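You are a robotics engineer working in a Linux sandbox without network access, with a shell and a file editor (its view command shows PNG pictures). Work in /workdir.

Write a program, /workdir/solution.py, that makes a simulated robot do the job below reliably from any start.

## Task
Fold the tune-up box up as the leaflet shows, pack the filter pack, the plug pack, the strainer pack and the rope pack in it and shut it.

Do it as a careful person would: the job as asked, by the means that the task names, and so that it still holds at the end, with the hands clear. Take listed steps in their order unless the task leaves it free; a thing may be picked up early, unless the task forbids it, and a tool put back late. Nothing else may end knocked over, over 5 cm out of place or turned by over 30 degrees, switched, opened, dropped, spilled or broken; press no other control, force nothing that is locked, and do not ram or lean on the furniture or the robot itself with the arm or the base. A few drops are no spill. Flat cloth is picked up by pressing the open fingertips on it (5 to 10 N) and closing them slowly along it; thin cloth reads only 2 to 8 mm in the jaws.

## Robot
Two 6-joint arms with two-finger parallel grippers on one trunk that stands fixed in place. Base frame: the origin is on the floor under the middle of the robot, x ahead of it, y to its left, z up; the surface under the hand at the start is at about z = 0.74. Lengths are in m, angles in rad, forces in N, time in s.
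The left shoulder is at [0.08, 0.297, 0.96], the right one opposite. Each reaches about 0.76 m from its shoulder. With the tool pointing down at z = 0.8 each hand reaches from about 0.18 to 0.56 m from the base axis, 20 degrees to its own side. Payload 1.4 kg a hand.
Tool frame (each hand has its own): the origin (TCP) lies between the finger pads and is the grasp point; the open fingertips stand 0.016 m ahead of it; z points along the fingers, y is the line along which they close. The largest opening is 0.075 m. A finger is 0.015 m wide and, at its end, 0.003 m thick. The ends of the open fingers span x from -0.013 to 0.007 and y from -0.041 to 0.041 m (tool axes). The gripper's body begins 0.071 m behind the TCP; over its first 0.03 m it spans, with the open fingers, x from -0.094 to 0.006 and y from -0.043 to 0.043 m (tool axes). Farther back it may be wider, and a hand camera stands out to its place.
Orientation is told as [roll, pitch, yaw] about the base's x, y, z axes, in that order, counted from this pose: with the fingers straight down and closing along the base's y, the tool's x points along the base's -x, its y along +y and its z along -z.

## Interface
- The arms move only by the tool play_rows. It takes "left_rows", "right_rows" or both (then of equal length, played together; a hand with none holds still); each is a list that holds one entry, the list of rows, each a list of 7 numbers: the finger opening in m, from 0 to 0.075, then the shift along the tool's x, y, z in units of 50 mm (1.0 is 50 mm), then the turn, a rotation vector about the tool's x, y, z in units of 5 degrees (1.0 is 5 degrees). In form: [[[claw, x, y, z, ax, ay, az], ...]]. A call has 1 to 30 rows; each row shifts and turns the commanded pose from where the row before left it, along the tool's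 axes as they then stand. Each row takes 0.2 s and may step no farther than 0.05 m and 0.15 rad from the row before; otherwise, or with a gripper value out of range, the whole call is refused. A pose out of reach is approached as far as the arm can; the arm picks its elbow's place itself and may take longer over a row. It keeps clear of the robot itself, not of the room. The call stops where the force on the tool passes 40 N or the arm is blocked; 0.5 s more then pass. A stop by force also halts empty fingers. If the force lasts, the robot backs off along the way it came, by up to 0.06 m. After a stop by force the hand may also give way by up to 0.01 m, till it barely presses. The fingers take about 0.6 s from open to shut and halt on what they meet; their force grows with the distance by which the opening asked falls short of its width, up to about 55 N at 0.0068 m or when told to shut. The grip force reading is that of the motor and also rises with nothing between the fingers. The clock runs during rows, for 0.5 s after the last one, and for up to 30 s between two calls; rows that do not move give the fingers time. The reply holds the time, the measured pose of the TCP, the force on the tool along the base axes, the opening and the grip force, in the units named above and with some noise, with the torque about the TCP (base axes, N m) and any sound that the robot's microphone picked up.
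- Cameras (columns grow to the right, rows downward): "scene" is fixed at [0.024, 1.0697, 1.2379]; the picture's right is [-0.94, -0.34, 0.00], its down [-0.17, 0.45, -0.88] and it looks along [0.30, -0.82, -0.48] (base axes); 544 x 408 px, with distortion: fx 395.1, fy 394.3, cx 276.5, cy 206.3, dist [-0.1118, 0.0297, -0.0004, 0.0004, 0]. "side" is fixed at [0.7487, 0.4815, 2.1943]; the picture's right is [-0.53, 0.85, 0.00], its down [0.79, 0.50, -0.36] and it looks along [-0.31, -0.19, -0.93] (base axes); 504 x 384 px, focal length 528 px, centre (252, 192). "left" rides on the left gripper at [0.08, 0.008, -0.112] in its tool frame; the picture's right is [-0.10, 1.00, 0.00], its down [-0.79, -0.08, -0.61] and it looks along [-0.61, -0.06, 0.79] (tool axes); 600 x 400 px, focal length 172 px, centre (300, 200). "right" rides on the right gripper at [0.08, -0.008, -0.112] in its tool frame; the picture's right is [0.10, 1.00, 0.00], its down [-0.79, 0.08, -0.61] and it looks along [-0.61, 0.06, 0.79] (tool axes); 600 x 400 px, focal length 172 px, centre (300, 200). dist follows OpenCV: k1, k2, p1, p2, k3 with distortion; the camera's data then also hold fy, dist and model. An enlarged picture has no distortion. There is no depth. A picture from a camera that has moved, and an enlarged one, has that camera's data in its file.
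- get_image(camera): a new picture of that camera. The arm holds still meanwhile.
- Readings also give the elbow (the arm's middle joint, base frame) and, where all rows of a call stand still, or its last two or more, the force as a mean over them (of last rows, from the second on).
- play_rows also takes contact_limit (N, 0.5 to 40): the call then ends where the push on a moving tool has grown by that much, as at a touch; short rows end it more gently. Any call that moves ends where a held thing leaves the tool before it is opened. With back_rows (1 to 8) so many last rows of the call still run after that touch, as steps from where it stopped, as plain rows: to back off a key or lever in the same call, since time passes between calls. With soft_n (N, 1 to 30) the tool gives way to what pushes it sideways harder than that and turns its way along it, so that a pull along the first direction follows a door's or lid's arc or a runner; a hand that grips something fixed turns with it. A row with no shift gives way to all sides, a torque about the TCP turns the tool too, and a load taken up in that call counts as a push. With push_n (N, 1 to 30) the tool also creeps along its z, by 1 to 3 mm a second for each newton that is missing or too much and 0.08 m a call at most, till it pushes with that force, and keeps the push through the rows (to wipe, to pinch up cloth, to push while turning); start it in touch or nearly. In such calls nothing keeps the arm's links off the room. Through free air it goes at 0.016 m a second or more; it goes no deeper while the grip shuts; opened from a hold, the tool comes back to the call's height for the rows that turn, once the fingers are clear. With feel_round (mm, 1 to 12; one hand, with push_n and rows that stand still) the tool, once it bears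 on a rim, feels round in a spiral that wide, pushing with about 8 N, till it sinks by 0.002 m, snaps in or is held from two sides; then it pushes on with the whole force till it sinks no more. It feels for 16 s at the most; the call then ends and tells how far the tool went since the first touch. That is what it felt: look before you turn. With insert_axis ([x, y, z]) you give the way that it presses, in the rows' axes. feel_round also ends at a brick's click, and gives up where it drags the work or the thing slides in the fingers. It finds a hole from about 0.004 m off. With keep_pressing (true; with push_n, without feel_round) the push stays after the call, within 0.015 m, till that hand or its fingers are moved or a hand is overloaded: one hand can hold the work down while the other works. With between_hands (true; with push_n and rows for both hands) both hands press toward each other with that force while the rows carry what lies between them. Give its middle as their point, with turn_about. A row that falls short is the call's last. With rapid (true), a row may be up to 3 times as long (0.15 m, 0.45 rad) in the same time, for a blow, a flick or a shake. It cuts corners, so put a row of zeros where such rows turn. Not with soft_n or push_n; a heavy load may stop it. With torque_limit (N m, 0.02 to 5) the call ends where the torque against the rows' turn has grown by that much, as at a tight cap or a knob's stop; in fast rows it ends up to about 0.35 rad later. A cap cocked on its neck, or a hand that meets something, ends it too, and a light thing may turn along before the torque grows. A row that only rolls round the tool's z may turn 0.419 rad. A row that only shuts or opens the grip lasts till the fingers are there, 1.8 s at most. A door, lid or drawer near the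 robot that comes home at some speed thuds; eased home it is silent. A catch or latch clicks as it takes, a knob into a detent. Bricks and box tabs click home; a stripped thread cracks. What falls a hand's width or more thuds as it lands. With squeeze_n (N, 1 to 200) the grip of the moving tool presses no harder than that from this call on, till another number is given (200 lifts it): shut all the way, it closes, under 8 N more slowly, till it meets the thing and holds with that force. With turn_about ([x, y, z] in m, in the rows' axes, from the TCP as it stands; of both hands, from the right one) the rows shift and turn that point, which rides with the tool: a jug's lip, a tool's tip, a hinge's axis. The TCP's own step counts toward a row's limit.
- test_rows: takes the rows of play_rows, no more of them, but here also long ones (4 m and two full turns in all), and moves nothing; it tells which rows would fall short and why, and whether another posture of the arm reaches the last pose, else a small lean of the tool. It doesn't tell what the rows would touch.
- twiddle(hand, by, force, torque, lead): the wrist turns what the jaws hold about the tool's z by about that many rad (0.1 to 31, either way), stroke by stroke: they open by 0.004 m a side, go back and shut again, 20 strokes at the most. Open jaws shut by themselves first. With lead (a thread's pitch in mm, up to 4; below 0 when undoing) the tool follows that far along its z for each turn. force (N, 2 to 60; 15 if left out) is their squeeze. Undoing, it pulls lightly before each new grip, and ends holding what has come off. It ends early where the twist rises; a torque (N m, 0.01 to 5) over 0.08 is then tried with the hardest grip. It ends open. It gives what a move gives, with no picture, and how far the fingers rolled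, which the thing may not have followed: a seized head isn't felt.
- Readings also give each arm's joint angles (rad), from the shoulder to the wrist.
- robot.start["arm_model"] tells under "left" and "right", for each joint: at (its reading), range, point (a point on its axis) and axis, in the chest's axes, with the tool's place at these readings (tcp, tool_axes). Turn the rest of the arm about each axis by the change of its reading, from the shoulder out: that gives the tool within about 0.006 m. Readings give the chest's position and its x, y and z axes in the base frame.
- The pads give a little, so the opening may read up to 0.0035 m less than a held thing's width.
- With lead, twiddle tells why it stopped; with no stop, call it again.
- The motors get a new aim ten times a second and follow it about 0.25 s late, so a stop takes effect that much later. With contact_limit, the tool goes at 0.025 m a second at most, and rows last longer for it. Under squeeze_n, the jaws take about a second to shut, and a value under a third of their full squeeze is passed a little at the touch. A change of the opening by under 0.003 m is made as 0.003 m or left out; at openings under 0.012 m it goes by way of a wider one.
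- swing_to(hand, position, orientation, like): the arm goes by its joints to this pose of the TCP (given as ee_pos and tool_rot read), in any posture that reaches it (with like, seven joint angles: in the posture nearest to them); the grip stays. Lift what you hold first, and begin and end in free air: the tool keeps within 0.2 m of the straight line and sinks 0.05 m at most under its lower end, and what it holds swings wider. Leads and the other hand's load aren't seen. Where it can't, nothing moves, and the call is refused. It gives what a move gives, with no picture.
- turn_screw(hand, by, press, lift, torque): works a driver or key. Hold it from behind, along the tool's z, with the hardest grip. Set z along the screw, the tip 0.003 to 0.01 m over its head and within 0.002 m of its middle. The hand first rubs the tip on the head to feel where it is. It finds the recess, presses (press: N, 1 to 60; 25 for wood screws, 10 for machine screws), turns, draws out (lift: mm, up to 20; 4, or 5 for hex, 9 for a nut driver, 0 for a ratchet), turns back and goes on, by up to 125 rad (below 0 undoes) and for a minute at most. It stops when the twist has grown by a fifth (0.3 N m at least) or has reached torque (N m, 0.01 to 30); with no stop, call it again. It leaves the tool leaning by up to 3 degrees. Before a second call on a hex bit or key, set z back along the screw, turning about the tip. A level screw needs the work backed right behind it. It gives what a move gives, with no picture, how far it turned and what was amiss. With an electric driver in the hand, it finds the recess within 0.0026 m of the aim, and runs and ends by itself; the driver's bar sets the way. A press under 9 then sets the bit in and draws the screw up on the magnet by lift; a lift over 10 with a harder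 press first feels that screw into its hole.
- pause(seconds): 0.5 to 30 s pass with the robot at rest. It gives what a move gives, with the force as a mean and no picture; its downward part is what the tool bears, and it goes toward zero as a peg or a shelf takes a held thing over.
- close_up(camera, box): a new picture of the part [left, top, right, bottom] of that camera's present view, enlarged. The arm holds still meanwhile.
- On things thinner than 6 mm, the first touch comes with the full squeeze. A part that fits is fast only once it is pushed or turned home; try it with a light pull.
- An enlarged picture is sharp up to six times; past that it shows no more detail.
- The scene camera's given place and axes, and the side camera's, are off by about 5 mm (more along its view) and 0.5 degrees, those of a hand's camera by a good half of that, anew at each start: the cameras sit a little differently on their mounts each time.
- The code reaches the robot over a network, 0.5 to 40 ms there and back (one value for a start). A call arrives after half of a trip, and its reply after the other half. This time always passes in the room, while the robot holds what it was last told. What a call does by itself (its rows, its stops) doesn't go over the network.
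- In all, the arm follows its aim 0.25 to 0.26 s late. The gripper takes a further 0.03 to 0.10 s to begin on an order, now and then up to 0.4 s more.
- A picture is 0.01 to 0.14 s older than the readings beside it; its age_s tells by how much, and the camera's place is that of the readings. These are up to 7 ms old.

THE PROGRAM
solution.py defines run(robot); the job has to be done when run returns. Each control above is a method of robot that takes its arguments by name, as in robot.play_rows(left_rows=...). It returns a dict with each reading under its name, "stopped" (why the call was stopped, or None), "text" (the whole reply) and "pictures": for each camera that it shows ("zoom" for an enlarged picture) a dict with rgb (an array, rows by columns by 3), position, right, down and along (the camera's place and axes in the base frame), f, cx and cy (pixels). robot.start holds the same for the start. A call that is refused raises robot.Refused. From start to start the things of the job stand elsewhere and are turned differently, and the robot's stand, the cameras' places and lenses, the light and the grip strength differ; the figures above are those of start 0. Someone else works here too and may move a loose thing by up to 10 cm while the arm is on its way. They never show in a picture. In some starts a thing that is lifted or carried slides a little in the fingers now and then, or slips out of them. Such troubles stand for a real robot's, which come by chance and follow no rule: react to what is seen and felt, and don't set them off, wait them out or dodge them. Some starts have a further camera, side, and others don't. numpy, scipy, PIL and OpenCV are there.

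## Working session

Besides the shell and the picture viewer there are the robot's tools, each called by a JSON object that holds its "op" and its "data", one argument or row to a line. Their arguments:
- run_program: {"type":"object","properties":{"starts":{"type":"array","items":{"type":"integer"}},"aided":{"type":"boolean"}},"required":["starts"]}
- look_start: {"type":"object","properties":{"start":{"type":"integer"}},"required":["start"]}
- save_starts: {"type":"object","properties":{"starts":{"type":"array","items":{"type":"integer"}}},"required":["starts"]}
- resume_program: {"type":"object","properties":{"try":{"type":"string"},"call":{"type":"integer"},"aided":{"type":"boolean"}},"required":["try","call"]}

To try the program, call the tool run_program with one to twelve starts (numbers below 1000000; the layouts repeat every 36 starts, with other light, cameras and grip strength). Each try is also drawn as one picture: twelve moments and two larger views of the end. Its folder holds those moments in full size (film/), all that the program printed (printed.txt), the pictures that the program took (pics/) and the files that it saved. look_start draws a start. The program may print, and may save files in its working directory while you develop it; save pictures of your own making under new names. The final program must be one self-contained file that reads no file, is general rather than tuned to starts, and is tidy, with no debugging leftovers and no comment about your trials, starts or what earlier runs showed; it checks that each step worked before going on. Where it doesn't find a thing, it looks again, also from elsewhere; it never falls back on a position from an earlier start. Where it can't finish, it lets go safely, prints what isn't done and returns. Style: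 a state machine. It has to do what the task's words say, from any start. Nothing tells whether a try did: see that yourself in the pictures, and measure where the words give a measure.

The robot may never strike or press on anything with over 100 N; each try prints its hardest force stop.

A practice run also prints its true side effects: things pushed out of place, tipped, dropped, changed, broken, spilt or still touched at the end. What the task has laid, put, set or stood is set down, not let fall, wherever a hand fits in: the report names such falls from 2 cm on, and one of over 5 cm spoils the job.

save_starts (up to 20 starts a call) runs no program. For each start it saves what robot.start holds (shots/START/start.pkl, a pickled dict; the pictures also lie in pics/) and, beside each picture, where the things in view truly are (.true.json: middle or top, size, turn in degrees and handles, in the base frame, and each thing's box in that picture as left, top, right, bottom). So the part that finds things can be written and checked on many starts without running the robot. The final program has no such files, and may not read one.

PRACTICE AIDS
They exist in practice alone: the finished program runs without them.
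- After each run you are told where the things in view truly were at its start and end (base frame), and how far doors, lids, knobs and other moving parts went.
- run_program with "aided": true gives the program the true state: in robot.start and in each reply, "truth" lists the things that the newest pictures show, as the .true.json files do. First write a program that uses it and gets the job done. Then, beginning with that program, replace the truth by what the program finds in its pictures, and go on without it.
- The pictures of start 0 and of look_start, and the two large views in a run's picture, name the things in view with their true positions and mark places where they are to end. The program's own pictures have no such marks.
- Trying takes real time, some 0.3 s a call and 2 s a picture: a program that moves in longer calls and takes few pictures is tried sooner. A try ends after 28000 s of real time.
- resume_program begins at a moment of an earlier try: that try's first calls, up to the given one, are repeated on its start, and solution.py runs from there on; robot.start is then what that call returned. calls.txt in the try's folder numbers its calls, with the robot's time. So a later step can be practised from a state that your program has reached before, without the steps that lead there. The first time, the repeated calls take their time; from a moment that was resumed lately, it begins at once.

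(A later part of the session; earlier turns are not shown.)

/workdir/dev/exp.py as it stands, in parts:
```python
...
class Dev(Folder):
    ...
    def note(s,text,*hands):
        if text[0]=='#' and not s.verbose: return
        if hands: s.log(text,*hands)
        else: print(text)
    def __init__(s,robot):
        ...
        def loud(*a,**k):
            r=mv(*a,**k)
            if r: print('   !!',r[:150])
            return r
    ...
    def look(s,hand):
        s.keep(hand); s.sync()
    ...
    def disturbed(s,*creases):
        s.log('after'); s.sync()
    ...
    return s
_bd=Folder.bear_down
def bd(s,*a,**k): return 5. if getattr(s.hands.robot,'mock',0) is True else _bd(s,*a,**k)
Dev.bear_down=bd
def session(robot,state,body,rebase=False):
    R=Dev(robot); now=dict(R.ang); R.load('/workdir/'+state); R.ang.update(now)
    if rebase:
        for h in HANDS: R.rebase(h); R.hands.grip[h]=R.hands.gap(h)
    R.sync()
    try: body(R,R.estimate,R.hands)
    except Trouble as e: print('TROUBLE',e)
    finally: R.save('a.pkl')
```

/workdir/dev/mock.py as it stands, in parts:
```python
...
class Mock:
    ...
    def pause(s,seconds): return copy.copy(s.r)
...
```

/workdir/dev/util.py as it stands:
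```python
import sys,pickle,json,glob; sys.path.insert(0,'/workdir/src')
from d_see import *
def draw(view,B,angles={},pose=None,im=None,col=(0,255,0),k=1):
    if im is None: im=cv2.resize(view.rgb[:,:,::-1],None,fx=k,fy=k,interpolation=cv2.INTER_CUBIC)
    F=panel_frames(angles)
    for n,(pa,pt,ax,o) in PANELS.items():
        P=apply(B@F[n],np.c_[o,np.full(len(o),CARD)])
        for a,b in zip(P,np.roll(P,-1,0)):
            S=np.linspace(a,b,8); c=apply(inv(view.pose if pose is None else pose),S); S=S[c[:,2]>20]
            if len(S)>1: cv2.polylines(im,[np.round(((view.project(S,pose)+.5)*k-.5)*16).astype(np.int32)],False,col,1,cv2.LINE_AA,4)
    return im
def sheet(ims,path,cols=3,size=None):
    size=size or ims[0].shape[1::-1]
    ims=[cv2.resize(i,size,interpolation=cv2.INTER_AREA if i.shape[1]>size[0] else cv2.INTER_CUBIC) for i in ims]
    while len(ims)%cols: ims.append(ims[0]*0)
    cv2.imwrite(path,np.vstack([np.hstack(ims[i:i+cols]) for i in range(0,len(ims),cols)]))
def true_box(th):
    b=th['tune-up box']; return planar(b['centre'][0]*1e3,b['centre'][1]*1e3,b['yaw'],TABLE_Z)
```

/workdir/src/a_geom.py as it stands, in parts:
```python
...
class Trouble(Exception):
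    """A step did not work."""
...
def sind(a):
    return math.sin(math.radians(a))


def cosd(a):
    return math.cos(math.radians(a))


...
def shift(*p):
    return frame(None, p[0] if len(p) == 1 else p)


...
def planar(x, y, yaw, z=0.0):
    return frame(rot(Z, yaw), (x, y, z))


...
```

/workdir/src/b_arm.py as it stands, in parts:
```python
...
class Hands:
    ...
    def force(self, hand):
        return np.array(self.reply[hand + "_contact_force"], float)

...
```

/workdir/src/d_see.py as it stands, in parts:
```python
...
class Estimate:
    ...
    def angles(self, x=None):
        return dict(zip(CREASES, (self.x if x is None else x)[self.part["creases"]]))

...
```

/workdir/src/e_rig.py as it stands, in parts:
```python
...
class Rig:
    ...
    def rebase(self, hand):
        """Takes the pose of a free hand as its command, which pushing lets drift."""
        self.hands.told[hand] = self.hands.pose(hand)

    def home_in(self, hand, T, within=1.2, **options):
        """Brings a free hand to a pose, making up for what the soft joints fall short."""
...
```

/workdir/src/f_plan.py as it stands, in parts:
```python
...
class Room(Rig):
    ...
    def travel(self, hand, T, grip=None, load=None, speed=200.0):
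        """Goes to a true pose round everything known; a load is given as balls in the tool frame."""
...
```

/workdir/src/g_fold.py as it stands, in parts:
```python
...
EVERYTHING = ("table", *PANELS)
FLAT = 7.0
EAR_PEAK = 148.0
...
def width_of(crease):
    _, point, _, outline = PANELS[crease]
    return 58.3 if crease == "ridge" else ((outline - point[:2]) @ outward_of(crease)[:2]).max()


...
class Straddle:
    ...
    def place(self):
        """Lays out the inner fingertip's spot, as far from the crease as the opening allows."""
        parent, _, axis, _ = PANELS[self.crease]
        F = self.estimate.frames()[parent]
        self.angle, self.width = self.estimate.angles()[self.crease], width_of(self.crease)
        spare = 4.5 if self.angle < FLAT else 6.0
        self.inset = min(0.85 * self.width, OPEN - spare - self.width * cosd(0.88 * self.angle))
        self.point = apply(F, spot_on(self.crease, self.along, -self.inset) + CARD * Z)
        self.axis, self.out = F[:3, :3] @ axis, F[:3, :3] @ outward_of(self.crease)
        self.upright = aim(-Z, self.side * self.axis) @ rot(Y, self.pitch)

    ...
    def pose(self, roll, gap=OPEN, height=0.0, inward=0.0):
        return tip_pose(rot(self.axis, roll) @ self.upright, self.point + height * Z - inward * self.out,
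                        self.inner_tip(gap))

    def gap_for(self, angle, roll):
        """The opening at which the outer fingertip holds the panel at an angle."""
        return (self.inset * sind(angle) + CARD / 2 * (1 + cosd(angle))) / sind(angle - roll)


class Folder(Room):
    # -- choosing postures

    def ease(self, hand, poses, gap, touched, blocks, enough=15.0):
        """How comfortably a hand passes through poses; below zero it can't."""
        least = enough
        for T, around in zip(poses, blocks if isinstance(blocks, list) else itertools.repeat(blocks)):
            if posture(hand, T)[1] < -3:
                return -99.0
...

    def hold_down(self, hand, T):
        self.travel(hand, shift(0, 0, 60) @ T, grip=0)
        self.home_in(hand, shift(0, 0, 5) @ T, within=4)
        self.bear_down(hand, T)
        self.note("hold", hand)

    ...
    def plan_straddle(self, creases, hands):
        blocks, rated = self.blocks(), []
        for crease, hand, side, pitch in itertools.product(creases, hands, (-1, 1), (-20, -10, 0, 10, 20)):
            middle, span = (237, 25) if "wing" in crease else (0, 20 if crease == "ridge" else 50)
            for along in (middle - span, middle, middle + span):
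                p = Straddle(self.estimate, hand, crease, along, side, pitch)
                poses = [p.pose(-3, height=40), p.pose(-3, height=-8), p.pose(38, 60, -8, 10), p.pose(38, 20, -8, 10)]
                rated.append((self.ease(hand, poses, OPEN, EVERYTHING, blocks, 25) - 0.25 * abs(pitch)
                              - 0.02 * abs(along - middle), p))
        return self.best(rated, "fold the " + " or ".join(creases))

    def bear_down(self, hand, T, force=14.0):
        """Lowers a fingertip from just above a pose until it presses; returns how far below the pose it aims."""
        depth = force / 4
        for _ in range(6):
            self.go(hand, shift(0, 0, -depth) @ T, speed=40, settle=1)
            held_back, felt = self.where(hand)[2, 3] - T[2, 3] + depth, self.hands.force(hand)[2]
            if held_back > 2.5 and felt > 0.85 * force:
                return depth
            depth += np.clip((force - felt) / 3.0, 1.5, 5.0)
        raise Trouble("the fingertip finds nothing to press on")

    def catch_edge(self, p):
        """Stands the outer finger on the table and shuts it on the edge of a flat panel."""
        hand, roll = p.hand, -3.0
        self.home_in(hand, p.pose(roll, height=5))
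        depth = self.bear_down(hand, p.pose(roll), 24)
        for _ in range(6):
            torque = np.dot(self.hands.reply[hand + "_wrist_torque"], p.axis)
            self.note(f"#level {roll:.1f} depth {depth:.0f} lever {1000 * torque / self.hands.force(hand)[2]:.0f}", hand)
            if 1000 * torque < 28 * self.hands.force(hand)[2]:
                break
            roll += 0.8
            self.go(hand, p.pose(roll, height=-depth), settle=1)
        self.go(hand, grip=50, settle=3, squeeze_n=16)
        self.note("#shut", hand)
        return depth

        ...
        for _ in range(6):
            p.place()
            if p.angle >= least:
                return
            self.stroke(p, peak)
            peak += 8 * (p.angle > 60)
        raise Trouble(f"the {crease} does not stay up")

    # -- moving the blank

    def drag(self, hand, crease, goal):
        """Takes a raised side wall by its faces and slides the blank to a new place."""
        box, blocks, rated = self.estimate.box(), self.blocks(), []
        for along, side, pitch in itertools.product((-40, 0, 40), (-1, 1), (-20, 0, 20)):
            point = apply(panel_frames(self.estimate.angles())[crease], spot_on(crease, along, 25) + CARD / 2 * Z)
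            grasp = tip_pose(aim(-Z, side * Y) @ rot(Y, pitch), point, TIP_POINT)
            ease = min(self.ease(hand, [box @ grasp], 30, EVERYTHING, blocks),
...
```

{"op": "resume_program", "data": {
  "try": "035_start21",
  "call": 266,
  "aided": true
}}

```text
start 21: the program ran to its end; ended at 655 s after 112 calls; force stops 0; side effects: none; picture: runs/036_start21/film.png
truly, at the start (base frame, m): tune-up box middle [0.462, 0.039, 0.741], turned -1.0 degrees; filter pack middle [0.372, -0.276, 0.753], turned 173.0 degrees; tune-up box inside top [0.462, 0.041, 0.743], turned -1.0 degrees; plug pack middle [0.489, -0.223, 0.752], turned 16.0 degrees; strainer pack middle [0.621, -0.353, 0.754], turned 8.0 degrees; rope pack middle [0.631, -0.236, 0.752], turned -141.0 degrees; tune-up box left side middle [0.339, 0.042, 0.741], turned to 0.0 degrees (shut 90.0, open 0.0); tune-up box left front ear middle [0.337, -0.071, 0.741], turned to -0.0 degrees (shut 90.0, open 0.0); tune-up box left back ear middle [0.341, 0.154, 0.741], turned to 0.0 degrees (shut 90.0, open 0.0); tune-up box front wall middle [0.46, -0.074, 0.741], turned to -0.0 degrees (shut 90.0, open 0.0); tune-up box back wall middle [0.464, 0.153, 0.741], turned to -0.0 degrees (shut 90.0, open 0.0); tune-up box wall top middle [0.459, -0.104, 0.741], turned to -0.0 degrees (shut 90.0, open 0.0); tune-up box left lid wing middle [0.354, 0.266, 0.741], turned to 0.0 degrees (shut 90.0, open 0.0); tune-up box inner wall middle [0.459, -0.133, 0.741], turned to -0.0 degrees (shut 90.0, open 0.0); tune-up box lid middle [0.466, 0.261, 0.741], turned to 0.0 degrees (shut 90.0, open 0.0); tune-up box right side middle [0.585, 0.037, 0.741], turned to 0.0 degrees (shut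 90.0, open 0.0)
truly, at the end (base frame, m): tune-up box middle [0.339, -0.002, 0.742], turned -5.0 degrees; filter pack middle [0.372, -0.276, 0.753], turned 173.0 degrees; tune-up box inside top [0.34, 0.0, 0.743], turned -5.0 degrees; plug pack middle [0.489, -0.223, 0.752], turned 16.0 degrees; strainer pack middle [0.621, -0.353, 0.754], turned 8.0 degrees; rope pack middle [0.631, -0.236, 0.752], turned -141.0 degrees; tune-up box lid flap middle [0.367, 0.3, 0.764], turned to 89.9 degrees (shut 90.0, open 0.0); tune-up box lid middle [0.359, 0.219, 0.741], turned to -0.0 degrees (shut 90.0, open 0.0); tune-up box right lid wing middle [0.472, 0.212, 0.742], turned to 0.1 degrees (shut 90.0, open 0.0); tune-up box left lid wing middle [0.248, 0.232, 0.742], turned to 0.0 degrees (shut 90.0, open 0.0); tune-up box back wall middle [0.35, 0.111, 0.741], turned to 0.0 degrees (shut 90.0, open 0.0); tune-up box right back ear middle [0.451, 0.101, 0.767], turned to 0.0 degrees (shut 90.0, open 0.0); tune-up box left back ear middle [0.248, 0.12, 0.767], turned to -1.1 degrees (shut 90.0, open 0.0); tune-up box inner wall middle [0.324, -0.173, 0.742], turned to -0.0 degrees (shut 90.0, open 0.0); tune-up box wall top middle [0.326, -0.144, 0.741], turned to 0.0 degrees (shut 90.0, open 0.0); tune-up box left front ear middle [0.228, -0.105, 0.767], turned to -1.1 degrees (shut 90.0, open 0.0)
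truly, parts that move: tune-up box left side turns from 90 (shut) to 0 (open) degrees: 0 at the start, 0 to 89.3 on the way, 79.9 at the end; tune-up box left front ear turns from 90 (shut) to 0 (open) degrees: -0 at the start, -1.2 to -0 on the way, -1.1 at the end; tune-up box left back ear turns from 90 (shut) to 0 (open) degrees: 0 at the start, -1.2 to 0 on the way, -1.1 at the end; tune-up box front wall turns from 90 (shut) to 0 (open) degrees: -0 at the start, -0 to 0.1 on the way, 0 at the end; tune-up box back wall turns from 90 (shut) to 0 (open) degrees: -0 at the start, -0.1 to -0 on the way, 0 at the end; tune-up box wall top turns from 90 (shut) to 0 (open) degrees: -0 at the start, -0 to -0 on the way, 0 at the end; tune-up box left lid wing turns from 90 (shut) to 0 (open) degrees: 0 at the start, 0 to 0 on the way, 0 at the end; tune-up box inner wall turns from 90 (shut) to 0 (open) degrees: -0 at the start, -0 to -0 on the way, -0 at the end
36.0/9N
566s #roll 42 gap 21 T=80 fS=78 box=348,10,-5 | l -1,295,16 F=-1,2,16 g=36.4/9N
571s held T=80 fS=78 box=348,10,-5 | l -1,295,16 F=0,2,15 g=36.4/9N
574s after T=45 box=345,2,-6
580s #pressed 11 T=45 box=345,2,-6 | l -0,305,0 F=3,4,20 g=74.5/0N
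581s #roll 7 gap 60 T=60 fS=78 box=345,2,-6 | l -0,298,4 F=2,2,21 g=61.2/0N
582s #roll 14 gap 46 T=88 nS=80 fS=78 box=345,2,-6 | l -1,290,6 F=0,-1,26 g=46.2/1N
583s #roll 21 gap 37 T=106 nS=80 fS=78 box=345,2,-6 | l -2,285,7 F=1,-3,24 g=36.7/0N
584s #roll 28 gap 35 T=115 nS=80 fS=78 box=345,3,-6 | l -2,283,8 F=2,-6,23 g=33.6/0N
585s #roll 35 gap 33 T=120 nS=80 fS=78 box=345,3,-6 | l -1,281,10 F=2,-6,22 g=33.6/0N
586s #roll 35 gap 19 T=136 nS=80 fS=78 box=344,4,-6 | l -0,280,8 F=2,-7,20 g=21.3/0N
587s #roll 35 gap 19 T=141 nS=80 fS=78 box=344,4,-6 | l -0,280,7 F=3,-6,18 g=18.5/2N
598s held T=142 nS=80 fS=78 box=344,4,-6 | l -0,280,7 F=2,-6,17 g=18.2/0N
600s after T=84 box=343,-2,-5
606s #pressed 10 T=84 box=343,-2,-5 | l -1,301,0 F=1,2,19 g=74.5/0N
608s #roll 7 gap 60 T=84 fS=78 box=343,-2,-5 | l -2,293,4 F=2,3,24 g=60.9/0N
609s #roll 14 gap 46 T=92 nS=80 fS=78 box=343,-2,-5 | l -3,287,6 F=2,0,26 g=47.3/0N
610s #roll 21 gap 41 T=106 nS=80 fS=78 box=343,-1,-5 | l -3,283,8 F=1,-3,26 g=40.6/0N
611s #roll 28 gap 39 T=115 nS=80 fS=78 box=343,-1,-5 | l -3,281,9 F=3,-7,25 g=37.4/0N
613s #roll 35 gap 36 T=121 nS=80 fS=78 box=343,0,-5 | l -2,279,12 F=1,-7,22 g=36.4/0N
614s #roll 35 gap 21 T=144 nS=80 fS=78 box=343,1,-5 | l -1,277,8 F=2,-7,17 g=20.3/0N
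615s #roll 35 gap 18 T=150 nS=80 fS=78 box=343,1,-5 | l -1,277,7 F=0,-3,17 g=17.1/0N
625s held T=150 nS=80 fS=78 box=343,1,-5 | l -1,277,7 F=1,-4,16 g=17.1/0N
628s after T=90 box=342,-2,-5
633s #pressed 11 T=90 box=342,-2,-5 | l -0,300,-0 F=0,3,20 g=74.5/0N
634s #roll 7 gap 60 T=90 fS=78 box=342,-2,-5 | l -1,293,4 F=3,3,24 g=61.2/0N
636s #roll 14 gap 46 T=92 nS=80 fS=78 box=342,-2,-5 | l -2,287,6 F=2,-1,28 g=47.3/0N
637s #roll 21 gap 41 T=107 nS=80 fS=78 box=342,-2,-5 | l -2,283,7 F=3,-5,28 g=40.6/0N
638s #roll 28 gap 39 T=116 nS=80 fS=78 box=342,-1,-5 | l -2,280,9 F=1,-7,27 g=37.1/0N
639s #roll 35 gap 36 T=125 nS=80 fS=78 box=341,1,-5 | l -2,279,11 F=1,-7,22 g=33.6/0N
640s #roll 35 gap 19 T=150 nS=80 fS=78 box=341,3,-5 | l -1,277,7 F=2,-5,17 g=17.5/0N
641s #roll 35 gap 18 T=150 nS=80 fS=78 box=341,3,-5 | l -1,277,7 F=3,-5,17 g=17.5/0N
652s held T=150 nS=80 fS=78 box=341,3,-5 | l -1,277,7 F=2,-5,18 g=17.5/0N
655s after T=90 box=339,-2,-5
TROUBLE the flap does not stay up
```

```bash
cd /workdir; head -30 runs/036_start21/printed.txt | sed 's/nS=8[01] //; s/fS=8[0-9] //' | cut -c1-120
```

```text
best fold the far side: 20.0
490s held fS=132 box=372,38,-4 | l 76,50,11 F=-3,-1,14 g=28.3/0N
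493s after fS=78 box=358,39,-5
best fold the flap: 25.0
502s #level -3.0 depth 10 lever 34 fS=78 box=358,39,-5 | l -1,315,-0 F=4,-2,22 g=74.2/0N
503s #level -2.2 depth 10 lever 32 fS=78 box=358,39,-5 | l -0,315,-1 F=1,-2,21 g=74.5/0N
504s #level -1.4 depth 10 lever -6 fS=78 box=358,39,-5 | l -0,314,-1 F=1,1,20 g=74.5/0N
510s #shut fS=78 box=358,40,-5 | l -0,314,-1 F=3,2,18 g=70.3/14N
511s #roll 8 gap 55 T=17 fS=78 box=358,40,-5 | l -1,311,5 F=1,4,25 g=69.6/9N
513s #roll 17 gap 55 T=8 fS=78 box=358,41,-5 | l -1,306,8 F=2,-4,25 g=54.9/0N
514s #roll 25 gap 40 T=8 fS=78 box=358,42,-5 | l -1,297,9 F=2,-4,24 g=40.9/0N
515s #roll 34 gap 26 T=8 fS=78 box=358,44,-5 | l -0,291,9 F=-0,-6,22 g=26.9/0N
516s #roll 42 gap 23 T=8 fS=78 box=359,45,-5 | l -0,289,9 F=-1,-5,14 g=23.4/0N
517s #roll 42 gap 15 T=8 fS=78 box=359,46,-5 | l -1,287,7 F=-1,-3,16 g=16.4/0N
518s #roll 42 gap 15 T=8 fS=78 box=359,46,-5 | l -1,287,7 F=0,-3,16 g=16.4/0N
524s held T=8 fS=78 box=359,46,-5 | l -1,287,7 F=1,-5,15 g=16.4/0N
527s after T=8 fS=78 box=357,43,-5
532s #pressed 11 T=8 fS=78 box=357,43,-5 | l 0,314,0 F=1,1,20 g=74.9/0N
533s #roll 0 gap 60 T=8 fS=78 box=358,43,-5 | l 0,312,0 F=1,4,19 g=70.0/8N
535s #roll 8 gap 55 T=23 fS=78 box=358,43,-5 | l 0,311,5 F=1,0,23 g=65.8/13N
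536s #roll 17 gap 51 T=36 fS=78 box=357,41,-5 | l 0,310,10 F=2,-0,25 g=59.5/6N
538s #roll 25 gap 44 T=43 fS=78 box=357,39,-5 | l 0,309,13 F=1,-2,21 g=52.8/5N
539s #roll 34 gap 38 T=41 fS=78 box=356,32,-5 | l 0,307,14 F=-1,1,15 g=40.9/4N
541s #roll 42 gap 26 T=53 fS=78 box=356,32,-5 | l 0,300,17 F=-1,2,16 g=40.6/15N
542s #roll 42 gap 26 T=53 fS=78 box=356,32,-5 | l 0,300,17 F=-1,2,14 g=40.6/15N
542s #roll 42 gap 26 T=53 fS=78 box=356,32,-5 | l 0,300,17 F=-0,2,16 g=40.6/14N
548s held T=53 fS=78 box=356,32,-5 | l 0,300,17 F=0,2,15 g=40.6/14N
551s after T=28 box=351,24,-5
556s #pressed 11 T=28 fS=78 box=351,24,-5 | l -1,311,1 F=0,3,18 g=74.9/0N
557s #roll 0 gap 60 T=29 fS=78 box=351,24,-5 | l -1,309,0 F=-2,1,18 g=65.5/10N
```

```bash
cd /workdir; python3 - <<'E'
s=open('src/g_fold.py').read()
a=s.index('    def catch_edge(self'); b=s.index('    # -- moving the blank')
s=s[:a]+'''    def roll_through(self, p, depth, stages, **options):
        """Takes the hand through (roll, opening) stages while its inner fingertip keeps pressing."""
        poses = [p.pose(roll, gap, -depth - 0.15 * roll, 0.1 * roll) for roll, gap in stages]
        for _ in range(3):
            stopped = self.go(p.hand, *poses, grip=[gap for _, gap in stages], speed=30, turn=18, settle=1, **options)
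            if not stopped or "left the tool" not in stopped:
                return
            poses, stages = poses[-1:], stages[-1:]

    def prise(self, p):
        """Stands the outer finger on the table, squeezes the edge of a flat panel and rolls it up a little."""
        hand, roll = p.hand, -3.0
        self.home_in(hand, p.pose(roll, height=5))
        depth = self.bear_down(hand, p.pose(roll), 24)
        for _ in range(6):
            torque = np.dot(self.hands.reply[hand + "_wrist_torque"], p.axis)
            self.note(f"#level {roll:.1f} depth {depth:.0f} lever {1000 * torque / self.hands.force(hand)[2]:.0f}", hand)
            if 1000 * torque < 28 * self.hands.force(hand)[2]:
                break
            roll += 0.8
            self.go(hand, p.pose(roll, height=-depth), settle=1)
        self.go(hand, grip=50, settle=3, squeeze_n=16)
        self.note("#shut", hand)
        gap = self.hands.gap(hand)
        if gap > 55:
            self.go(hand, p.pose(20, gap - 3, -depth - 2, 12), grip=50, turn=15, settle=1)
            self.note("#rolled", hand)
            self.hands.pause(3)
        self.go(hand, p.pose(20, gap, 6), grip=self.hands.gap(hand) + 4, squeeze_n=200)

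    def lever(self, p):
        """Rolls a low panel up by its edge, which sticks to the outer finger."""
        hand = p.hand
        self.home_in(hand, p.pose(0, height=5), within=2)
        depth = self.bear_down(hand, p.pose(0), 20)
        self.go(hand, p.pose(0, p.stuck_gap(0), -depth), grip=p.stuck_gap(0) - 12, settle=3, squeeze_n=8)
        self.note(f"#caught {p.stuck_gap(0):.0f}", hand)
        error = self.hands.gap(hand) - p.stuck_gap(0)
        stages = [(roll, p.stuck_gap(roll) + error - 1 - 0.06 * roll) for roll in np.linspace(0, 42, 8)[1:]]
        if self.verbose:
            for stage in stages:
                self.roll_through(p, depth, [stage], squeeze_n=200)
                self.note(f"#roll {stage[0]:.0f} {stage[1]:.0f}", hand)
        else:
            self.roll_through(p, depth, stages, squeeze_n=200)
        self.hands.pause(6)
        self.note("held", hand)
        self.roll_through(p, 0.6 * depth, [(20, stages[2][1] + 4), (8, OPEN)])

    def clamp(self, p):
        """Bends a raised panel far over with the outer finger."""
        hand, roll = p.hand, 35.0
        self.home_in(hand, p.pose(0, height=5), within=2)
        depth = self.bear_down(hand, p.pose(0), 18)
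        parallel = p.inset * cosd(roll) + 5
        stages = [(0, 66), (9, 54), (18, 0.5 * (54 + parallel)), (roll, parallel), (roll, 13)]
        self.roll_through(p, depth, stages, squeeze_n=14)
        self.note("#peak", hand)
        self.hands.pause(10)
        self.note("held", hand)
        self.roll_through(p, 0.6 * depth, [(roll, 40), (12, 68)], squeeze_n=200)

    def stroke(self, p):
        self.travel(p.hand, p.pose(0, height=max(40, p.width * sind(p.angle) + 12)), grip=OPEN)
        self.look(p.hand)
        p.place()
        (self.prise if p.angle < FLAT else self.lever if p.angle < 39 else self.clamp)(p)
        self.go(p.hand, p.pose(8, height=10), p.pose(0, height=60), grip=[OPEN, OPEN], speed=100)
        self.disturbed(p.crease)

    def fold_up(self, crease, least, hands=HANDS):
        """Bends a panel over, again and again, until it stays at the least angle."""
        p = self.plan_straddle([crease], hands)
        for _ in range(6):
            p.place()
            if p.angle >= least:
                return
            self.stroke(p)
        raise Trouble(f"the {crease} does not stay up")

'''+s[b:]
a=s.index('    def gap_for(self'); b=s.index('class Folder(Room):')
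s=s[:a]+'''    def stuck_gap(self, roll):
        """The opening at a roll, while the free edge keeps its place on the outer pad."""
        across = self.width * sind(self.angle) - CARD + self.inset * sind(roll)
        return self.inset * cosd(roll) + math.sqrt(self.width ** 2 - across ** 2)


'''+s[b:]
s=s.replace("self.angle, self.width = self.estimate.angles()[self.crease], width_of(self.crease)","""angles = self.estimate.angles()
        self.angle = angles[self.crease] + angles["inner"] * (self.crease == "ridge")
        self.width = width_of(self.crease)""")
s=s.replace("FLAT = 7.0","FLAT = 6.0")
s=s.replace("poses = [p.pose(-3, height=40), p.pose(-3, height=-8), p.pose(38, 60, -8, 10), p.pose(38, 20, -8, 10)]","poses = [p.pose(-3, height=40), p.pose(-3, height=-8), p.pose(43, 55, -12, 5), p.pose(36, 13, -12, 5)]")
open('src/g_fold.py','w').write(s)
E
cp runs/036_start21/a.pkl dev/a36.pkl; tail -1 runs/036_start21/calls.txt
cat > solution.py <<'E'
import sys; sys.path.insert(0,'/workdir/dev')
from exp import *
def run(robot): session(robot,'dev/a36.pkl',go)
def go(R,E,H):
    R.drag('left','near side',planar(385,30,0,740))
    R.verbose=True
    R.fold_up('near wing',92,['left'])
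    R.verbose=False
    R.fold_up('far wing',92,['left'])
E
python3 dev/mock.py | tail -2
```

```text
378 654.6 s play_rows
TROUBLE the near wing does not stay up
calls 36
```

{"op": "resume_program", "data": {
  "try": "036_start21",
  "call": 378,
  "aided": true
}}

```text
start 21: the program ran to its end; ended at 681 s after 17 calls; force stops 6, the hardest at 58 N; side effects: kit box lid is still touched; picture: runs/037_start21/film.png
truly, at the start (base frame, m): tune-up box middle [0.462, 0.039, 0.741], turned -1.0 degrees; filter pack middle [0.372, -0.276, 0.753], turned 173.0 degrees; tune-up box inside top [0.462, 0.041, 0.743], turned -1.0 degrees; plug pack middle [0.489, -0.223, 0.752], turned 16.0 degrees; strainer pack middle [0.621, -0.353, 0.754], turned 8.0 degrees; rope pack middle [0.631, -0.236, 0.752], turned -141.0 degrees; tune-up box left side middle [0.339, 0.042, 0.741], turned to 0.0 degrees (shut 90.0, open 0.0); tune-up box left front ear middle [0.337, -0.071, 0.741], turned to -0.0 degrees (shut 90.0, open 0.0); tune-up box left back ear middle [0.341, 0.154, 0.741], turned to 0.0 degrees (shut 90.0, open 0.0); tune-up box front wall middle [0.46, -0.074, 0.741], turned to -0.0 degrees (shut 90.0, open 0.0); tune-up box back wall middle [0.464, 0.153, 0.741], turned to -0.0 degrees (shut 90.0, open 0.0); tune-up box wall top middle [0.459, -0.104, 0.741], turned to -0.0 degrees (shut 90.0, open 0.0); tune-up box left lid wing middle [0.354, 0.266, 0.741], turned to 0.0 degrees (shut 90.0, open 0.0); tune-up box inner wall middle [0.459, -0.133, 0.741], turned to -0.0 degrees (shut 90.0, open 0.0); tune-up box lid middle [0.466, 0.261, 0.741], turned to 0.0 degrees (shut 90.0, open 0.0); tune-up box right side middle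 [0.585, 0.037, 0.741], turned to 0.0 degrees (shut 90.0, open 0.0)
truly, at the end (base frame, m): tune-up box middle [0.385, 0.033, 0.742], turned -1.0 degrees; filter pack middle [0.372, -0.276, 0.753], turned 173.0 degrees; tune-up box inside top [0.385, 0.035, 0.743], turned -1.0 degrees; plug pack middle [0.489, -0.223, 0.752], turned 16.0 degrees; strainer pack middle [0.621, -0.353, 0.754], turned 8.0 degrees; rope pack middle [0.631, -0.236, 0.752], turned -141.0 degrees; tune-up box left lid wing middle [0.275, 0.259, 0.742], turned to 0.8 degrees (shut 90.0, open 0.0); tune-up box lid middle [0.388, 0.254, 0.741], turned to 0.0 degrees (shut 90.0, open 0.0); tune-up box left back ear middle [0.285, 0.147, 0.768], turned to -1.1 degrees (shut 90.0, open 0.0); tune-up box lid flap middle [0.389, 0.336, 0.764], turned to 89.9 degrees (shut 90.0, open 0.0); tune-up box back wall middle [0.386, 0.146, 0.742], turned to -0.0 degrees (shut 90.0, open 0.0); tune-up box right lid wing middle [0.5, 0.256, 0.742], turned to 0.1 degrees (shut 90.0, open 0.0); tune-up box left side middle [0.284, 0.034, 0.768], turned to 80.8 degrees (shut 90.0, open 0.0); tune-up box right back ear middle [0.488, 0.144, 0.767], turned to 0.0 degrees (shut 90.0, open 0.0); tune-up box right side middle [0.487, 0.032, 0.768], turned to 77.9 degrees (shut 90.0, open 0.0); tune-up box inner wall middle [0.383, -0.14, 0.742], turned to -0.0 degrees (shut 90.0, open 0.0)
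truly, parts that move: tune-up box left side turns from 90 (shut) to 0 (open) degrees: 0 at the start, 0 to 89.6 on the way, 80.8 at the end; tune-up box left front ear turns from 90 (shut) to 0 (open) degrees: -0 at the start, -1.1 to -0 on the way, -1.1 at the end; tune-up box left back ear turns from 90 (shut) to 0 (open) degrees: 0 at the start, -1.2 to 0 on the way, -1.1 at the end; tune-up box front wall turns from 90 (shut) to 0 (open) degrees: -0 at the start, -0 to 0.1 on the way, 0 at the end; tune-up box back wall turns from 90 (shut) to 0 (open) degrees: -0 at the start, -0.1 to 0.4 on the way, -0 at the end; tune-up box wall top turns from 90 (shut) to 0 (open) degrees: -0 at the start, -0 to -0 on the way, 0 at the end; tune-up box left lid wing turns from 90 (shut) to 0 (open) degrees: 0 at the start, 0 to 0.8 on the way, 0.8 at the end; tune-up box inner wall turns from 90 (shut) to 0 (open) degrees: -0 at the start, -0 to -0 on the way, -0 at the end
best take hold of the blank: 13.7
664s gripped nS=90 fS=78 box=337,-1,-5 | l -100,40,26 F=2,-1,1 g=2.4/27N
666s dragged nS=89 fS=78 box=383,29,0 | l -59,67,26 F=-1,1,0 g=2.4/27N
668s after nS=81 fS=78 box=383,29,0
best fold the near wing: 12.4
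   !! stopped in row 3 (left hand): the force on the tool passed its limit at 41 N (the readings are from after the stop); the commanded pose is now the mea
   !! stopped in row 3 (left hand): the force on the tool passed its limit at 54 N (the readings are from after the stop); the commanded pose is now the mea
   !! stopped in row 3 (left hand): the force on the tool passed its limit at 58 N (the readings are from after the stop); the commanded pose is now the mea
   !! stopped in row 3 (left hand): the force on the tool passed its limit at 48 N (the readings are from after the stop); the commanded pose is now the mea
   !! stopped in row 3 (left hand): the force on the tool passed its limit at 53 N (the readings are from after the stop); the commanded pose is now the mea
   !! stopped in row 2 (left hand): the force on the tool passed its limit at 54 N (the readings are from after the stop); the commanded pose is now the mea
TROUBLE the fingertip finds nothing to press on
```

```bash
cd /workdir; head -22 runs/037_start21/printed.txt | sed 's/nS=[78][0-9] //; s/fS=[78][0-9] //; s/T=[89][0-9] //' | cut -c1-120
```

```text
best take hold of the blank: 13.7
664s gripped nS=90 box=337,-1,-5 | l -100,40,26 F=2,-1,1 g=2.4/27N
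666s dragged box=383,29,0 | l -59,67,26 F=-1,1,0 g=2.4/27N
668s after box=383,29,0
best fold the near wing: 12.4
   !! stopped in row 3 (left hand): the force on the tool passed its limit at 41 N (the readings are from after the stop
   !! stopped in row 3 (left hand): the force on the tool passed its limit at 54 N (the readings are from after the stop
   !! stopped in row 3 (left hand): the force on the tool passed its limit at 58 N (the readings are from after the stop
   !! stopped in row 3 (left hand): the force on the tool passed its limit at 48 N (the readings are from after the stop
   !! stopped in row 3 (left hand): the force on the tool passed its limit at 53 N (the readings are from after the stop
   !! stopped in row 2 (left hand): the force on the tool passed its limit at 54 N (the readings are from after the stop
TROUBLE the fingertip finds nothing to press on
```

```bash
cd /workdir; python3 - <<'E'
s=open('src/g_fold.py').read()
a=s.index('    def bear_down(self'); b=s.index('    def stroke(self')
s=s[:a]+'''    def roll_through(self, p, stages, lift=0.0, **options):
        """Takes the hand through (roll, opening) stages while its inner fingertip keeps pressing."""
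        poses = [p.pose(roll, gap, HOVER + lift - 0.13 * roll, 0.1 * roll) for roll, gap in stages]
        return self.go(p.hand, *poses, grip=[gap for _, gap in stages], speed=30, turn=18, settle=1, **options)

    def prise(self, p):
        """Stands the outer finger on the table, squeezes the edge of a flat panel and rolls it up a little."""
        hand, roll = p.hand, -3.0
        self.bear_down(hand, p.pose(roll), 23)
        for _ in range(6):
            torque = np.dot(self.hands.reply[hand + "_wrist_torque"], p.axis)
            self.note(f"#level {roll:.1f} lever {1000 * torque / self.hands.force(hand)[2]:.0f}", hand)
            if 1000 * torque < 28 * self.hands.force(hand)[2]:
                break
            roll += 0.8
            self.go(hand, p.pose(roll, height=HOVER), settle=1, push_n=23)
        self.go(hand, grip=50, settle=3, squeeze_n=16)
        self.note("#shut", hand)
        gap = self.hands.gap(hand)
        if gap > 55:
            self.go(hand, p.pose(20, gap - 3, HOVER - 2, 12), grip=50, turn=15, settle=1)
            self.note("#rolled", hand)
            self.hands.pause(3)
        self.go(hand, p.pose(20, gap, 22), grip=self.hands.gap(hand) + 4, squeeze_n=200)

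    def lever(self, p):
        """Rolls a low panel up by its edge, which sticks to the outer finger."""
        hand = p.hand
        self.bear_down(hand, p.pose(0), 19)
        self.go(hand, p.pose(0, p.stuck_gap(0), HOVER), grip=p.stuck_gap(0) - 12, settle=3, squeeze_n=8)
        self.note(f"#caught {p.stuck_gap(0):.0f}", hand)
        error = self.hands.gap(hand) - p.stuck_gap(0)
        stages = [(roll, p.stuck_gap(roll) + error - 1 - 0.06 * roll) for roll in np.linspace(0, 42, 8)[1:]]
        if self.verbose:
            for stage in stages:
                self.roll_through(p, [stage], squeeze_n=200)
                self.note(f"#roll {stage[0]:.0f} {stage[1]:.0f}", hand)
        else:
            self.roll_through(p, stages, squeeze_n=200)
        self.hands.pause(6)
        self.note("held", hand)
        self.roll_through(p, [(20, stages[2][1] + 4), (10, OPEN)], lift=2)

    def clamp(self, p):
        """Bends a raised panel far over with the outer finger."""
        hand, roll = p.hand, 35.0
        self.bear_down(hand, p.pose(0), 17)
        parallel = p.inset * cosd(roll) + 5
        stages = [(0, 66), (9, 54), (18, 0.5 * (54 + parallel)), (roll, parallel), (roll, 13)]
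        self.roll_through(p, stages, squeeze_n=14)
        self.note("#peak", hand)
        self.hands.pause(10)
        self.note("held", hand)
        self.roll_through(p, [(roll, 40), (12, 68)], lift=2, squeeze_n=200)

'''+s[b:]
s=s.replace('''        self.go(p.hand, p.pose(8, height=10), p.pose(0, height=60), grip=[OPEN, OPEN], speed=100)
''','''        self.go(p.hand, p.pose(10, height=30), p.pose(0, height=75), grip=[OPEN, OPEN], speed=100)
        self.rebase(p.hand)
''')
s=s.replace('''        self.home_in(hand, shift(0, 0, 5) @ T, within=4)
        self.bear_down(hand, T)
''','''        self.bear_down(hand, T, 14, within=4)
''')
s=s.replace('''    def hold_down(self''','''    def bear_down(self, hand, T, force, within=1.5):
        """Presses at a pose. Until the hand is rebased, it goes on pressing at poses HOVER above the surface."""
        self.home_in(hand, shift(0, 0, HOVER) @ T, within=within)
        self.go(hand, settle=6, push_n=force)
        self.note("#pressed", hand)

    def hold_down(self''')
s=s.replace("FLAT = 6.0","FLAT = 6.0\nHOVER = 6.0")
open('src/g_fold.py','w').write(s)
s=open('dev/exp.py').read()
a=s.index('_bd=Folder'); b=s.index('def session')
s=s[:a]+s[b:]
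s=s.replace("if r: print('   !!',r[:150])","if r: print('   !!',r[:90])")
open('dev/exp.py','w').write(s)
E
grep -n "^38[4-7]" runs/037_start21/calls.txt; sed -i "s/    R.verbose=True/    R.verbose=True; H.go('left',settle=1,push_n=1); print(H.reply['text'][-300:])/" solution.py; python3 dev/mock.py | tail -2
```

```text
384:384 666.6 s play_rows
385:385 667.9 s play_rows
386:386 670.9 s play_rows
387:387 670.9 s get_image
TROUBLE the near wing does not stay up
calls 43
```

{"op": "resume_program", "data": {
  "try": "036_start21",
  "call": 378,
  "aided": true
}}

```text
start 21: the program ran to its end; ended at 814 s after 94 calls; force stops 0; side effects: none; picture: runs/038_start21/film.png
truly, at the start (base frame, m): tune-up box middle [0.462, 0.039, 0.741], turned -1.0 degrees; filter pack middle [0.372, -0.276, 0.753], turned 173.0 degrees; tune-up box inside top [0.462, 0.041, 0.743], turned -1.0 degrees; plug pack middle [0.489, -0.223, 0.752], turned 16.0 degrees; strainer pack middle [0.621, -0.353, 0.754], turned 8.0 degrees; rope pack middle [0.631, -0.236, 0.752], turned -141.0 degrees; tune-up box left side middle [0.339, 0.042, 0.741], turned to 0.0 degrees (shut 90.0, open 0.0); tune-up box left front ear middle [0.337, -0.071, 0.741], turned to -0.0 degrees (shut 90.0, open 0.0); tune-up box left back ear middle [0.341, 0.154, 0.741], turned to 0.0 degrees (shut 90.0, open 0.0); tune-up box front wall middle [0.46, -0.074, 0.741], turned to -0.0 degrees (shut 90.0, open 0.0); tune-up box back wall middle [0.464, 0.153, 0.741], turned to -0.0 degrees (shut 90.0, open 0.0); tune-up box wall top middle [0.459, -0.104, 0.741], turned to -0.0 degrees (shut 90.0, open 0.0); tune-up box left lid wing middle [0.354, 0.266, 0.741], turned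 to 0.0 degrees (shut 90.0, open 0.0); tune-up box inner wall middle [0.459, -0.133, 0.741], turned to -0.0 degrees (shut 90.0, open 0.0); tune-up box lid middle [0.466, 0.261, 0.741], turned to 0.0 degrees (shut 90.0, open 0.0); tune-up box right side middle [0.585, 0.037, 0.741], turned to 0.0 degrees (shut 90.0, open 0.0)
truly, at the end (base frame, m): tune-up box middle [0.386, 0.031, 0.742], turned -2.0 degrees; filter pack middle [0.372, -0.276, 0.753], turned 173.0 degrees; tune-up box inside top [0.386, 0.033, 0.743], turned -2.0 degrees; plug pack middle [0.489, -0.223, 0.752], turned 16.0 degrees; strainer pack middle [0.621, -0.353, 0.754], turned 8.0 degrees; rope pack middle [0.631, -0.236, 0.752], turned -141.0 degrees; tune-up box left lid wing middle [0.284, 0.26, 0.75], turned to 22.9 degrees (shut 90.0, open 0.0); tune-up box lid middle [0.395, 0.252, 0.741], turned to 0.0 degrees (shut 90.0, open 0.0); tune-up box left back ear middle [0.289, 0.147, 0.768], turned to -1.1 degrees (shut 90.0, open 0.0); tune-up box lid flap middle [0.398, 0.333, 0.764], turned to 89.8 degrees (shut 90.0, open 0.0); tune-up box back wall middle [0.39, 0.144, 0.742], turned to -0.0 degrees (shut 90.0, open 0.0); tune-up box right lid wing middle [0.507, 0.251, 0.742], turned to 0.1 degrees (shut 90.0, open 0.0); tune-up box left side middle [0.285, 0.035, 0.768], turned to 80.4 degrees (shut 90.0, open 0.0); tune-up box right back ear middle [0.492, 0.139, 0.767], turned to 0.0 degrees (shut 90.0, open 0.0); tune-up box right side middle [0.488, 0.027, 0.768], turned to 77.7 degrees (shut 90.0, open 0.0); tune-up box inner wall middle [0.379, -0.142, 0.742], turned to 0.0 degrees (shut 90.0, open 0.0)
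truly, parts that move: tune-up box left side turns from 90 (shut) to 0 (open) degrees: 0 at the start, 0 to 89.6 on the way, 80.4 at the end; tune-up box left front ear turns from 90 (shut) to 0 (open) degrees: -0 at the start, -1.1 to -0 on the way, -1.1 at the end; tune-up box left back ear turns from 90 (shut) to 0 (open) degrees: 0 at the start, -1.1 to 0 on the way, -1.1 at the end; tune-up box front wall turns from 90 (shut) to 0 (open) degrees: -0 at the start, -0 to 0.1 on the way, 0.1 at the end; tune-up box back wall turns from 90 (shut) to 0 (open) degrees: -0 at the start, -0.2 to 0.1 on the way, -0 at the end; tune-up box wall top turns from 90 (shut) to 0 (open) degrees: -0 at the start, -0 to -0 on the way, 0 at the end; tune-up box left lid wing turns from 90 (shut) to 0 (open) degrees: 0 at the start, -0.1 to 48 on the way, 22.9 at the end; tune-up box inner wall turns from 90 (shut) to 0 (open) degrees: -0 at the start, -0 to -0 on the way, 0 at the end
-4,20 g=67.5/0N
749s #roll 18 64 T=90 nS=80 nW=18 fS=78 box=382,31,-1 | l -102,238,14 F=-1,-3,15 g=64.0/0N
750s #roll 24 62 T=90 nS=80 nW=18 fS=78 box=382,31,-1 | l -100,239,17 F=-0,-3,14 g=60.5/0N
751s #roll 30 59 T=90 nS=80 nW=18 fS=78 box=382,31,-1 | l -97,239,20 F=3,-3,12 g=57.4/0N
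753s #roll 36 55 T=90 nS=80 nW=18 fS=78 box=382,31,-1 | l -94,238,21 F=-1,-2,9 g=53.9/0N
754s #roll 42 52 T=90 nS=80 nW=18 fS=78 box=382,32,-1 | l -90,238,23 F=-2,-2,6 g=50.8/0N
760s held T=90 nS=80 nW=18 fS=78 box=382,32,-1 | l -90,238,23 F=-1,-2,6 g=50.8/0N
764s after T=90 nS=80 nW=18 fS=78 box=382,32,-1
769s #pressed T=90 nS=80 nW=18 fS=78 box=382,32,-1 | l -105,238,4 F=-5,-7,21 g=72.8/0N
770s #caught 69 T=90 nS=80 nW=19 fS=78 box=382,32,-1 | l -104,239,4 F=-6,-4,21 g=67.2/13N
771s #roll 6 65 T=90 nS=80 nW=29 fS=78 box=382,32,-1 | l -103,238,8 F=-4,-4,18 g=66.1/7N
772s #roll 12 63 T=90 nS=80 nW=39 fS=78 box=382,32,-1 | l -101,238,11 F=-3,-4,17 g=64.0/6N
774s #roll 18 61 T=90 nS=80 nW=48 fS=78 box=382,32,-1 | l -100,238,14 F=-1,-2,15 g=61.2/1N
775s #roll 24 58 T=90 nS=80 nW=47 fS=78 box=383,31,-1 | l -99,239,17 F=-1,-3,13 g=58.8/1N
776s #roll 30 55 T=90 nS=80 nW=22 fS=78 box=384,31,-2 | l -97,239,19 F=-1,-2,10 g=55.3/0N
777s #roll 36 52 T=90 nS=80 nW=22 fS=78 box=384,31,-2 | l -94,238,21 F=-0,-1,8 g=51.8/0N
778s #roll 42 48 T=90 nS=80 nW=22 fS=78 box=384,31,-2 | l -90,239,22 F=1,-1,4 g=48.6/0N
784s held T=90 nS=80 nW=22 fS=78 box=384,31,-2 | l -90,239,22 F=-0,-2,5 g=48.6/0N
789s after T=90 nS=80 nW=22 fS=78 box=384,31,-2
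794s #pressed T=90 nS=80 nW=22 fS=78 box=384,31,-2 | l -102,238,3 F=-3,-4,20 g=74.5/0N
795s #caught 69 T=90 nS=80 nW=22 fS=78 box=384,31,-2 | l -101,237,4 F=-6,-4,19 g=73.1/8N
796s #roll 6 71 T=90 nS=80 nW=32 fS=78 box=384,31,-2 | l -100,237,7 F=-4,-3,18 g=71.4/0N
798s #roll 12 69 T=90 nS=80 nW=44 fS=78 box=384,31,-2 | l -99,238,11 F=-2,-5,18 g=68.3/0N
799s #roll 18 66 T=90 nS=80 nW=47 fS=78 box=384,31,-2 | l -98,238,14 F=-2,-4,16 g=65.5/1N
800s #roll 24 63 T=90 nS=80 nW=48 fS=78 box=385,31,-2 | l -96,238,17 F=-1,-3,14 g=62.6/1N
801s #roll 30 60 T=90 nS=80 nW=23 fS=78 box=386,31,-2 | l -95,238,20 F=1,-2,12 g=59.2/0N
802s #roll 36 56 T=90 nS=80 nW=23 fS=78 box=386,31,-2 | l -91,238,22 F=0,-1,8 g=56.0/0N
803s #roll 42 52 T=90 nS=80 nW=23 fS=78 box=386,31,-2 | l -88,237,23 F=-2,-1,6 g=52.8/0N
810s held T=90 nS=80 nW=23 fS=78 box=386,31,-2 | l -88,237,23 F=-1,-1,7 g=52.5/0N
814s after T=90 nS=80 nW=23 fS=78 box=386,31,-2
TROUBLE the near wing does not stay up
```

```bash
cd /workdir; head -26 runs/038_start21/printed.txt | sed 's/nS=[78][0-9] //; s/fS=[78][0-9] //; s/T=[89][0-9] //' | cut -c1-160
```

```text
best take hold of the blank: 13.7
663s gripped nS=90 box=338,-1,-5 | l -100,40,26 F=-0,2,2 g=2.4/27N
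665s dragged box=382,29,0 | l -60,67,26 F=-1,-0,-0 g=2.4/27N
668s after box=382,29,0
oint angles: [-0.344, -0.127, 0.0, 2.171, 1.007, 1.562, -0.412]
right_elbow: [0.0471, -0.2952, 1.2219]
left joints allow a turn about the tool's z of: [1.396, -2.793]
chest position: [0.0, 0.0, 0.96]
chest axes: [[1.0, 0.0, 0.0], [0.0, 1.0, 0.0], [0.0, 0.0, 1.0]]
stops so far: 4, the hardest at 43 N
best fold the near wing: 12.5
675s #pressed box=382,29,0 | l -105,238,2 F=-7,-6,24 g=74.5/0N
675s #level -3.0 lever -33 box=382,29,0 | l -105,238,2 F=-7,-6,24 g=74.5/0N
681s #shut box=382,29,0 | l -103,237,2 F=-4,-5,20 g=70.3/14N
684s #rolled nW=10 box=382,29,0 | l -94,238,15 F=-3,0,2 g=49.7/0N
690s after nW=10 box=383,29,0
695s #pressed nW=10 box=383,29,0 | l -106,238,4 F=-4,-3,20 g=74.5/0N
697s #caught 69 nW=10 box=383,29,0 | l -103,238,4 F=-3,-4,20 g=68.3/11N
698s #roll 6 66 nW=12 box=384,29,-1 | l -105,238,8 F=-5,-5,22 g=66.5/0N
699s #roll 12 65 nW=12 box=384,29,-1 | l -104,238,11 F=-3,-4,19 g=66.5/0N
700s #roll 18 64 nW=12 box=384,29,-1 | l -101,238,14 F=-1,-5,17 g=63.0/0N
701s #roll 24 61 nW=12 box=384,29,-1 | l -100,238,18 F=0,-3,15 g=63.0/0N
702s #roll 30 59 nW=12 box=384,29,-1 | l -97,238,20 F=4,-4,13 g=59.5/0N
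704s #roll 36 56 nW=12 box=383,29,-1 | l -94,238,22 F=1,-2,10 g=56.3/0N
705s #roll 42 53 nW=12 box=383,30,0 | l -91,238,23 F=-0,-0,8 g=52.8/0N
711s held nW=12 box=383,30,0 | l -91,238,23 F=0,-1,8 g=52.8/0N
```

```bash
cd /workdir; python3 - <<'E'
s=open('src/g_fold.py').read()
a=s.index('    def lever(self'); b=s.index('    def clamp(self')
s=s[:a]+'''    def lever(self, p):
        """Rolls a low panel up by its edge, which sticks to the outer finger."""
        hand = p.hand
        self.bear_down(hand, p.pose(0), 21)
        self.go(hand, p.pose(0, p.stuck_gap(0), HOVER), grip=34, settle=3, squeeze_n=9)
        self.note(f"#caught {p.stuck_gap(0):.0f}", hand)
        self.roll_through(p, [(roll, p.stuck_gap(roll) - 0.2 * roll) for roll in (14, 28, 42)], grip=34)
        self.hands.pause(6)
        self.note("held", hand)
        self.roll_through(p, [(30, 62), (12, OPEN)], lift=2, squeeze_n=200)

'''+s[b:]
s=s.replace('''    def roll_through(self, p, stages, lift=0.0, **options):''','''    def roll_through(self, p, stages, lift=0.0, grip=None, **options):''')
s=s.replace('HOVER + lift - 0.13 * roll, 0.1 * roll)','HOVER + lift - 0.006 * roll ** 2, 0.1 * roll)')
s=s.replace('''return self.go(p.hand, *poses, grip=[gap for _, gap in stages], speed=30, turn=18, settle=1, **options)''','''self.go(p.hand, *poses, grip=grip or [gap for _, gap in stages], speed=30, turn=18, settle=1, **options)''')
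s=s.replace("p.pose(20, gap - 3, HOVER - 2, 12), grip=50, turn=15","p.pose(16, gap - 3, HOVER - 2, 9), grip=50, turn=15")
s=s.replace("self.go(hand, p.pose(20, gap, 22)","self.go(hand, p.pose(16, gap, 22)")
open('src/g_fold.py','w').write(s)
E
cp runs/038_start21/a.pkl dev/a38.pkl; tail -1 runs/038_start21/calls.txt
cat > solution.py <<'E'
import sys; sys.path.insert(0,'/workdir/dev')
from exp import *
def run(robot): session(robot,'dev/a38.pkl',go)
def go(R,E,H):
    R.fold_up('near wing',92,['left'])
    R.fold_up('far wing',92,['left'])
E
python3 dev/mock.py | tail -2
```

```text
472 813.8 s play_rows
TROUBLE the near wing does not stay up
calls 42
```

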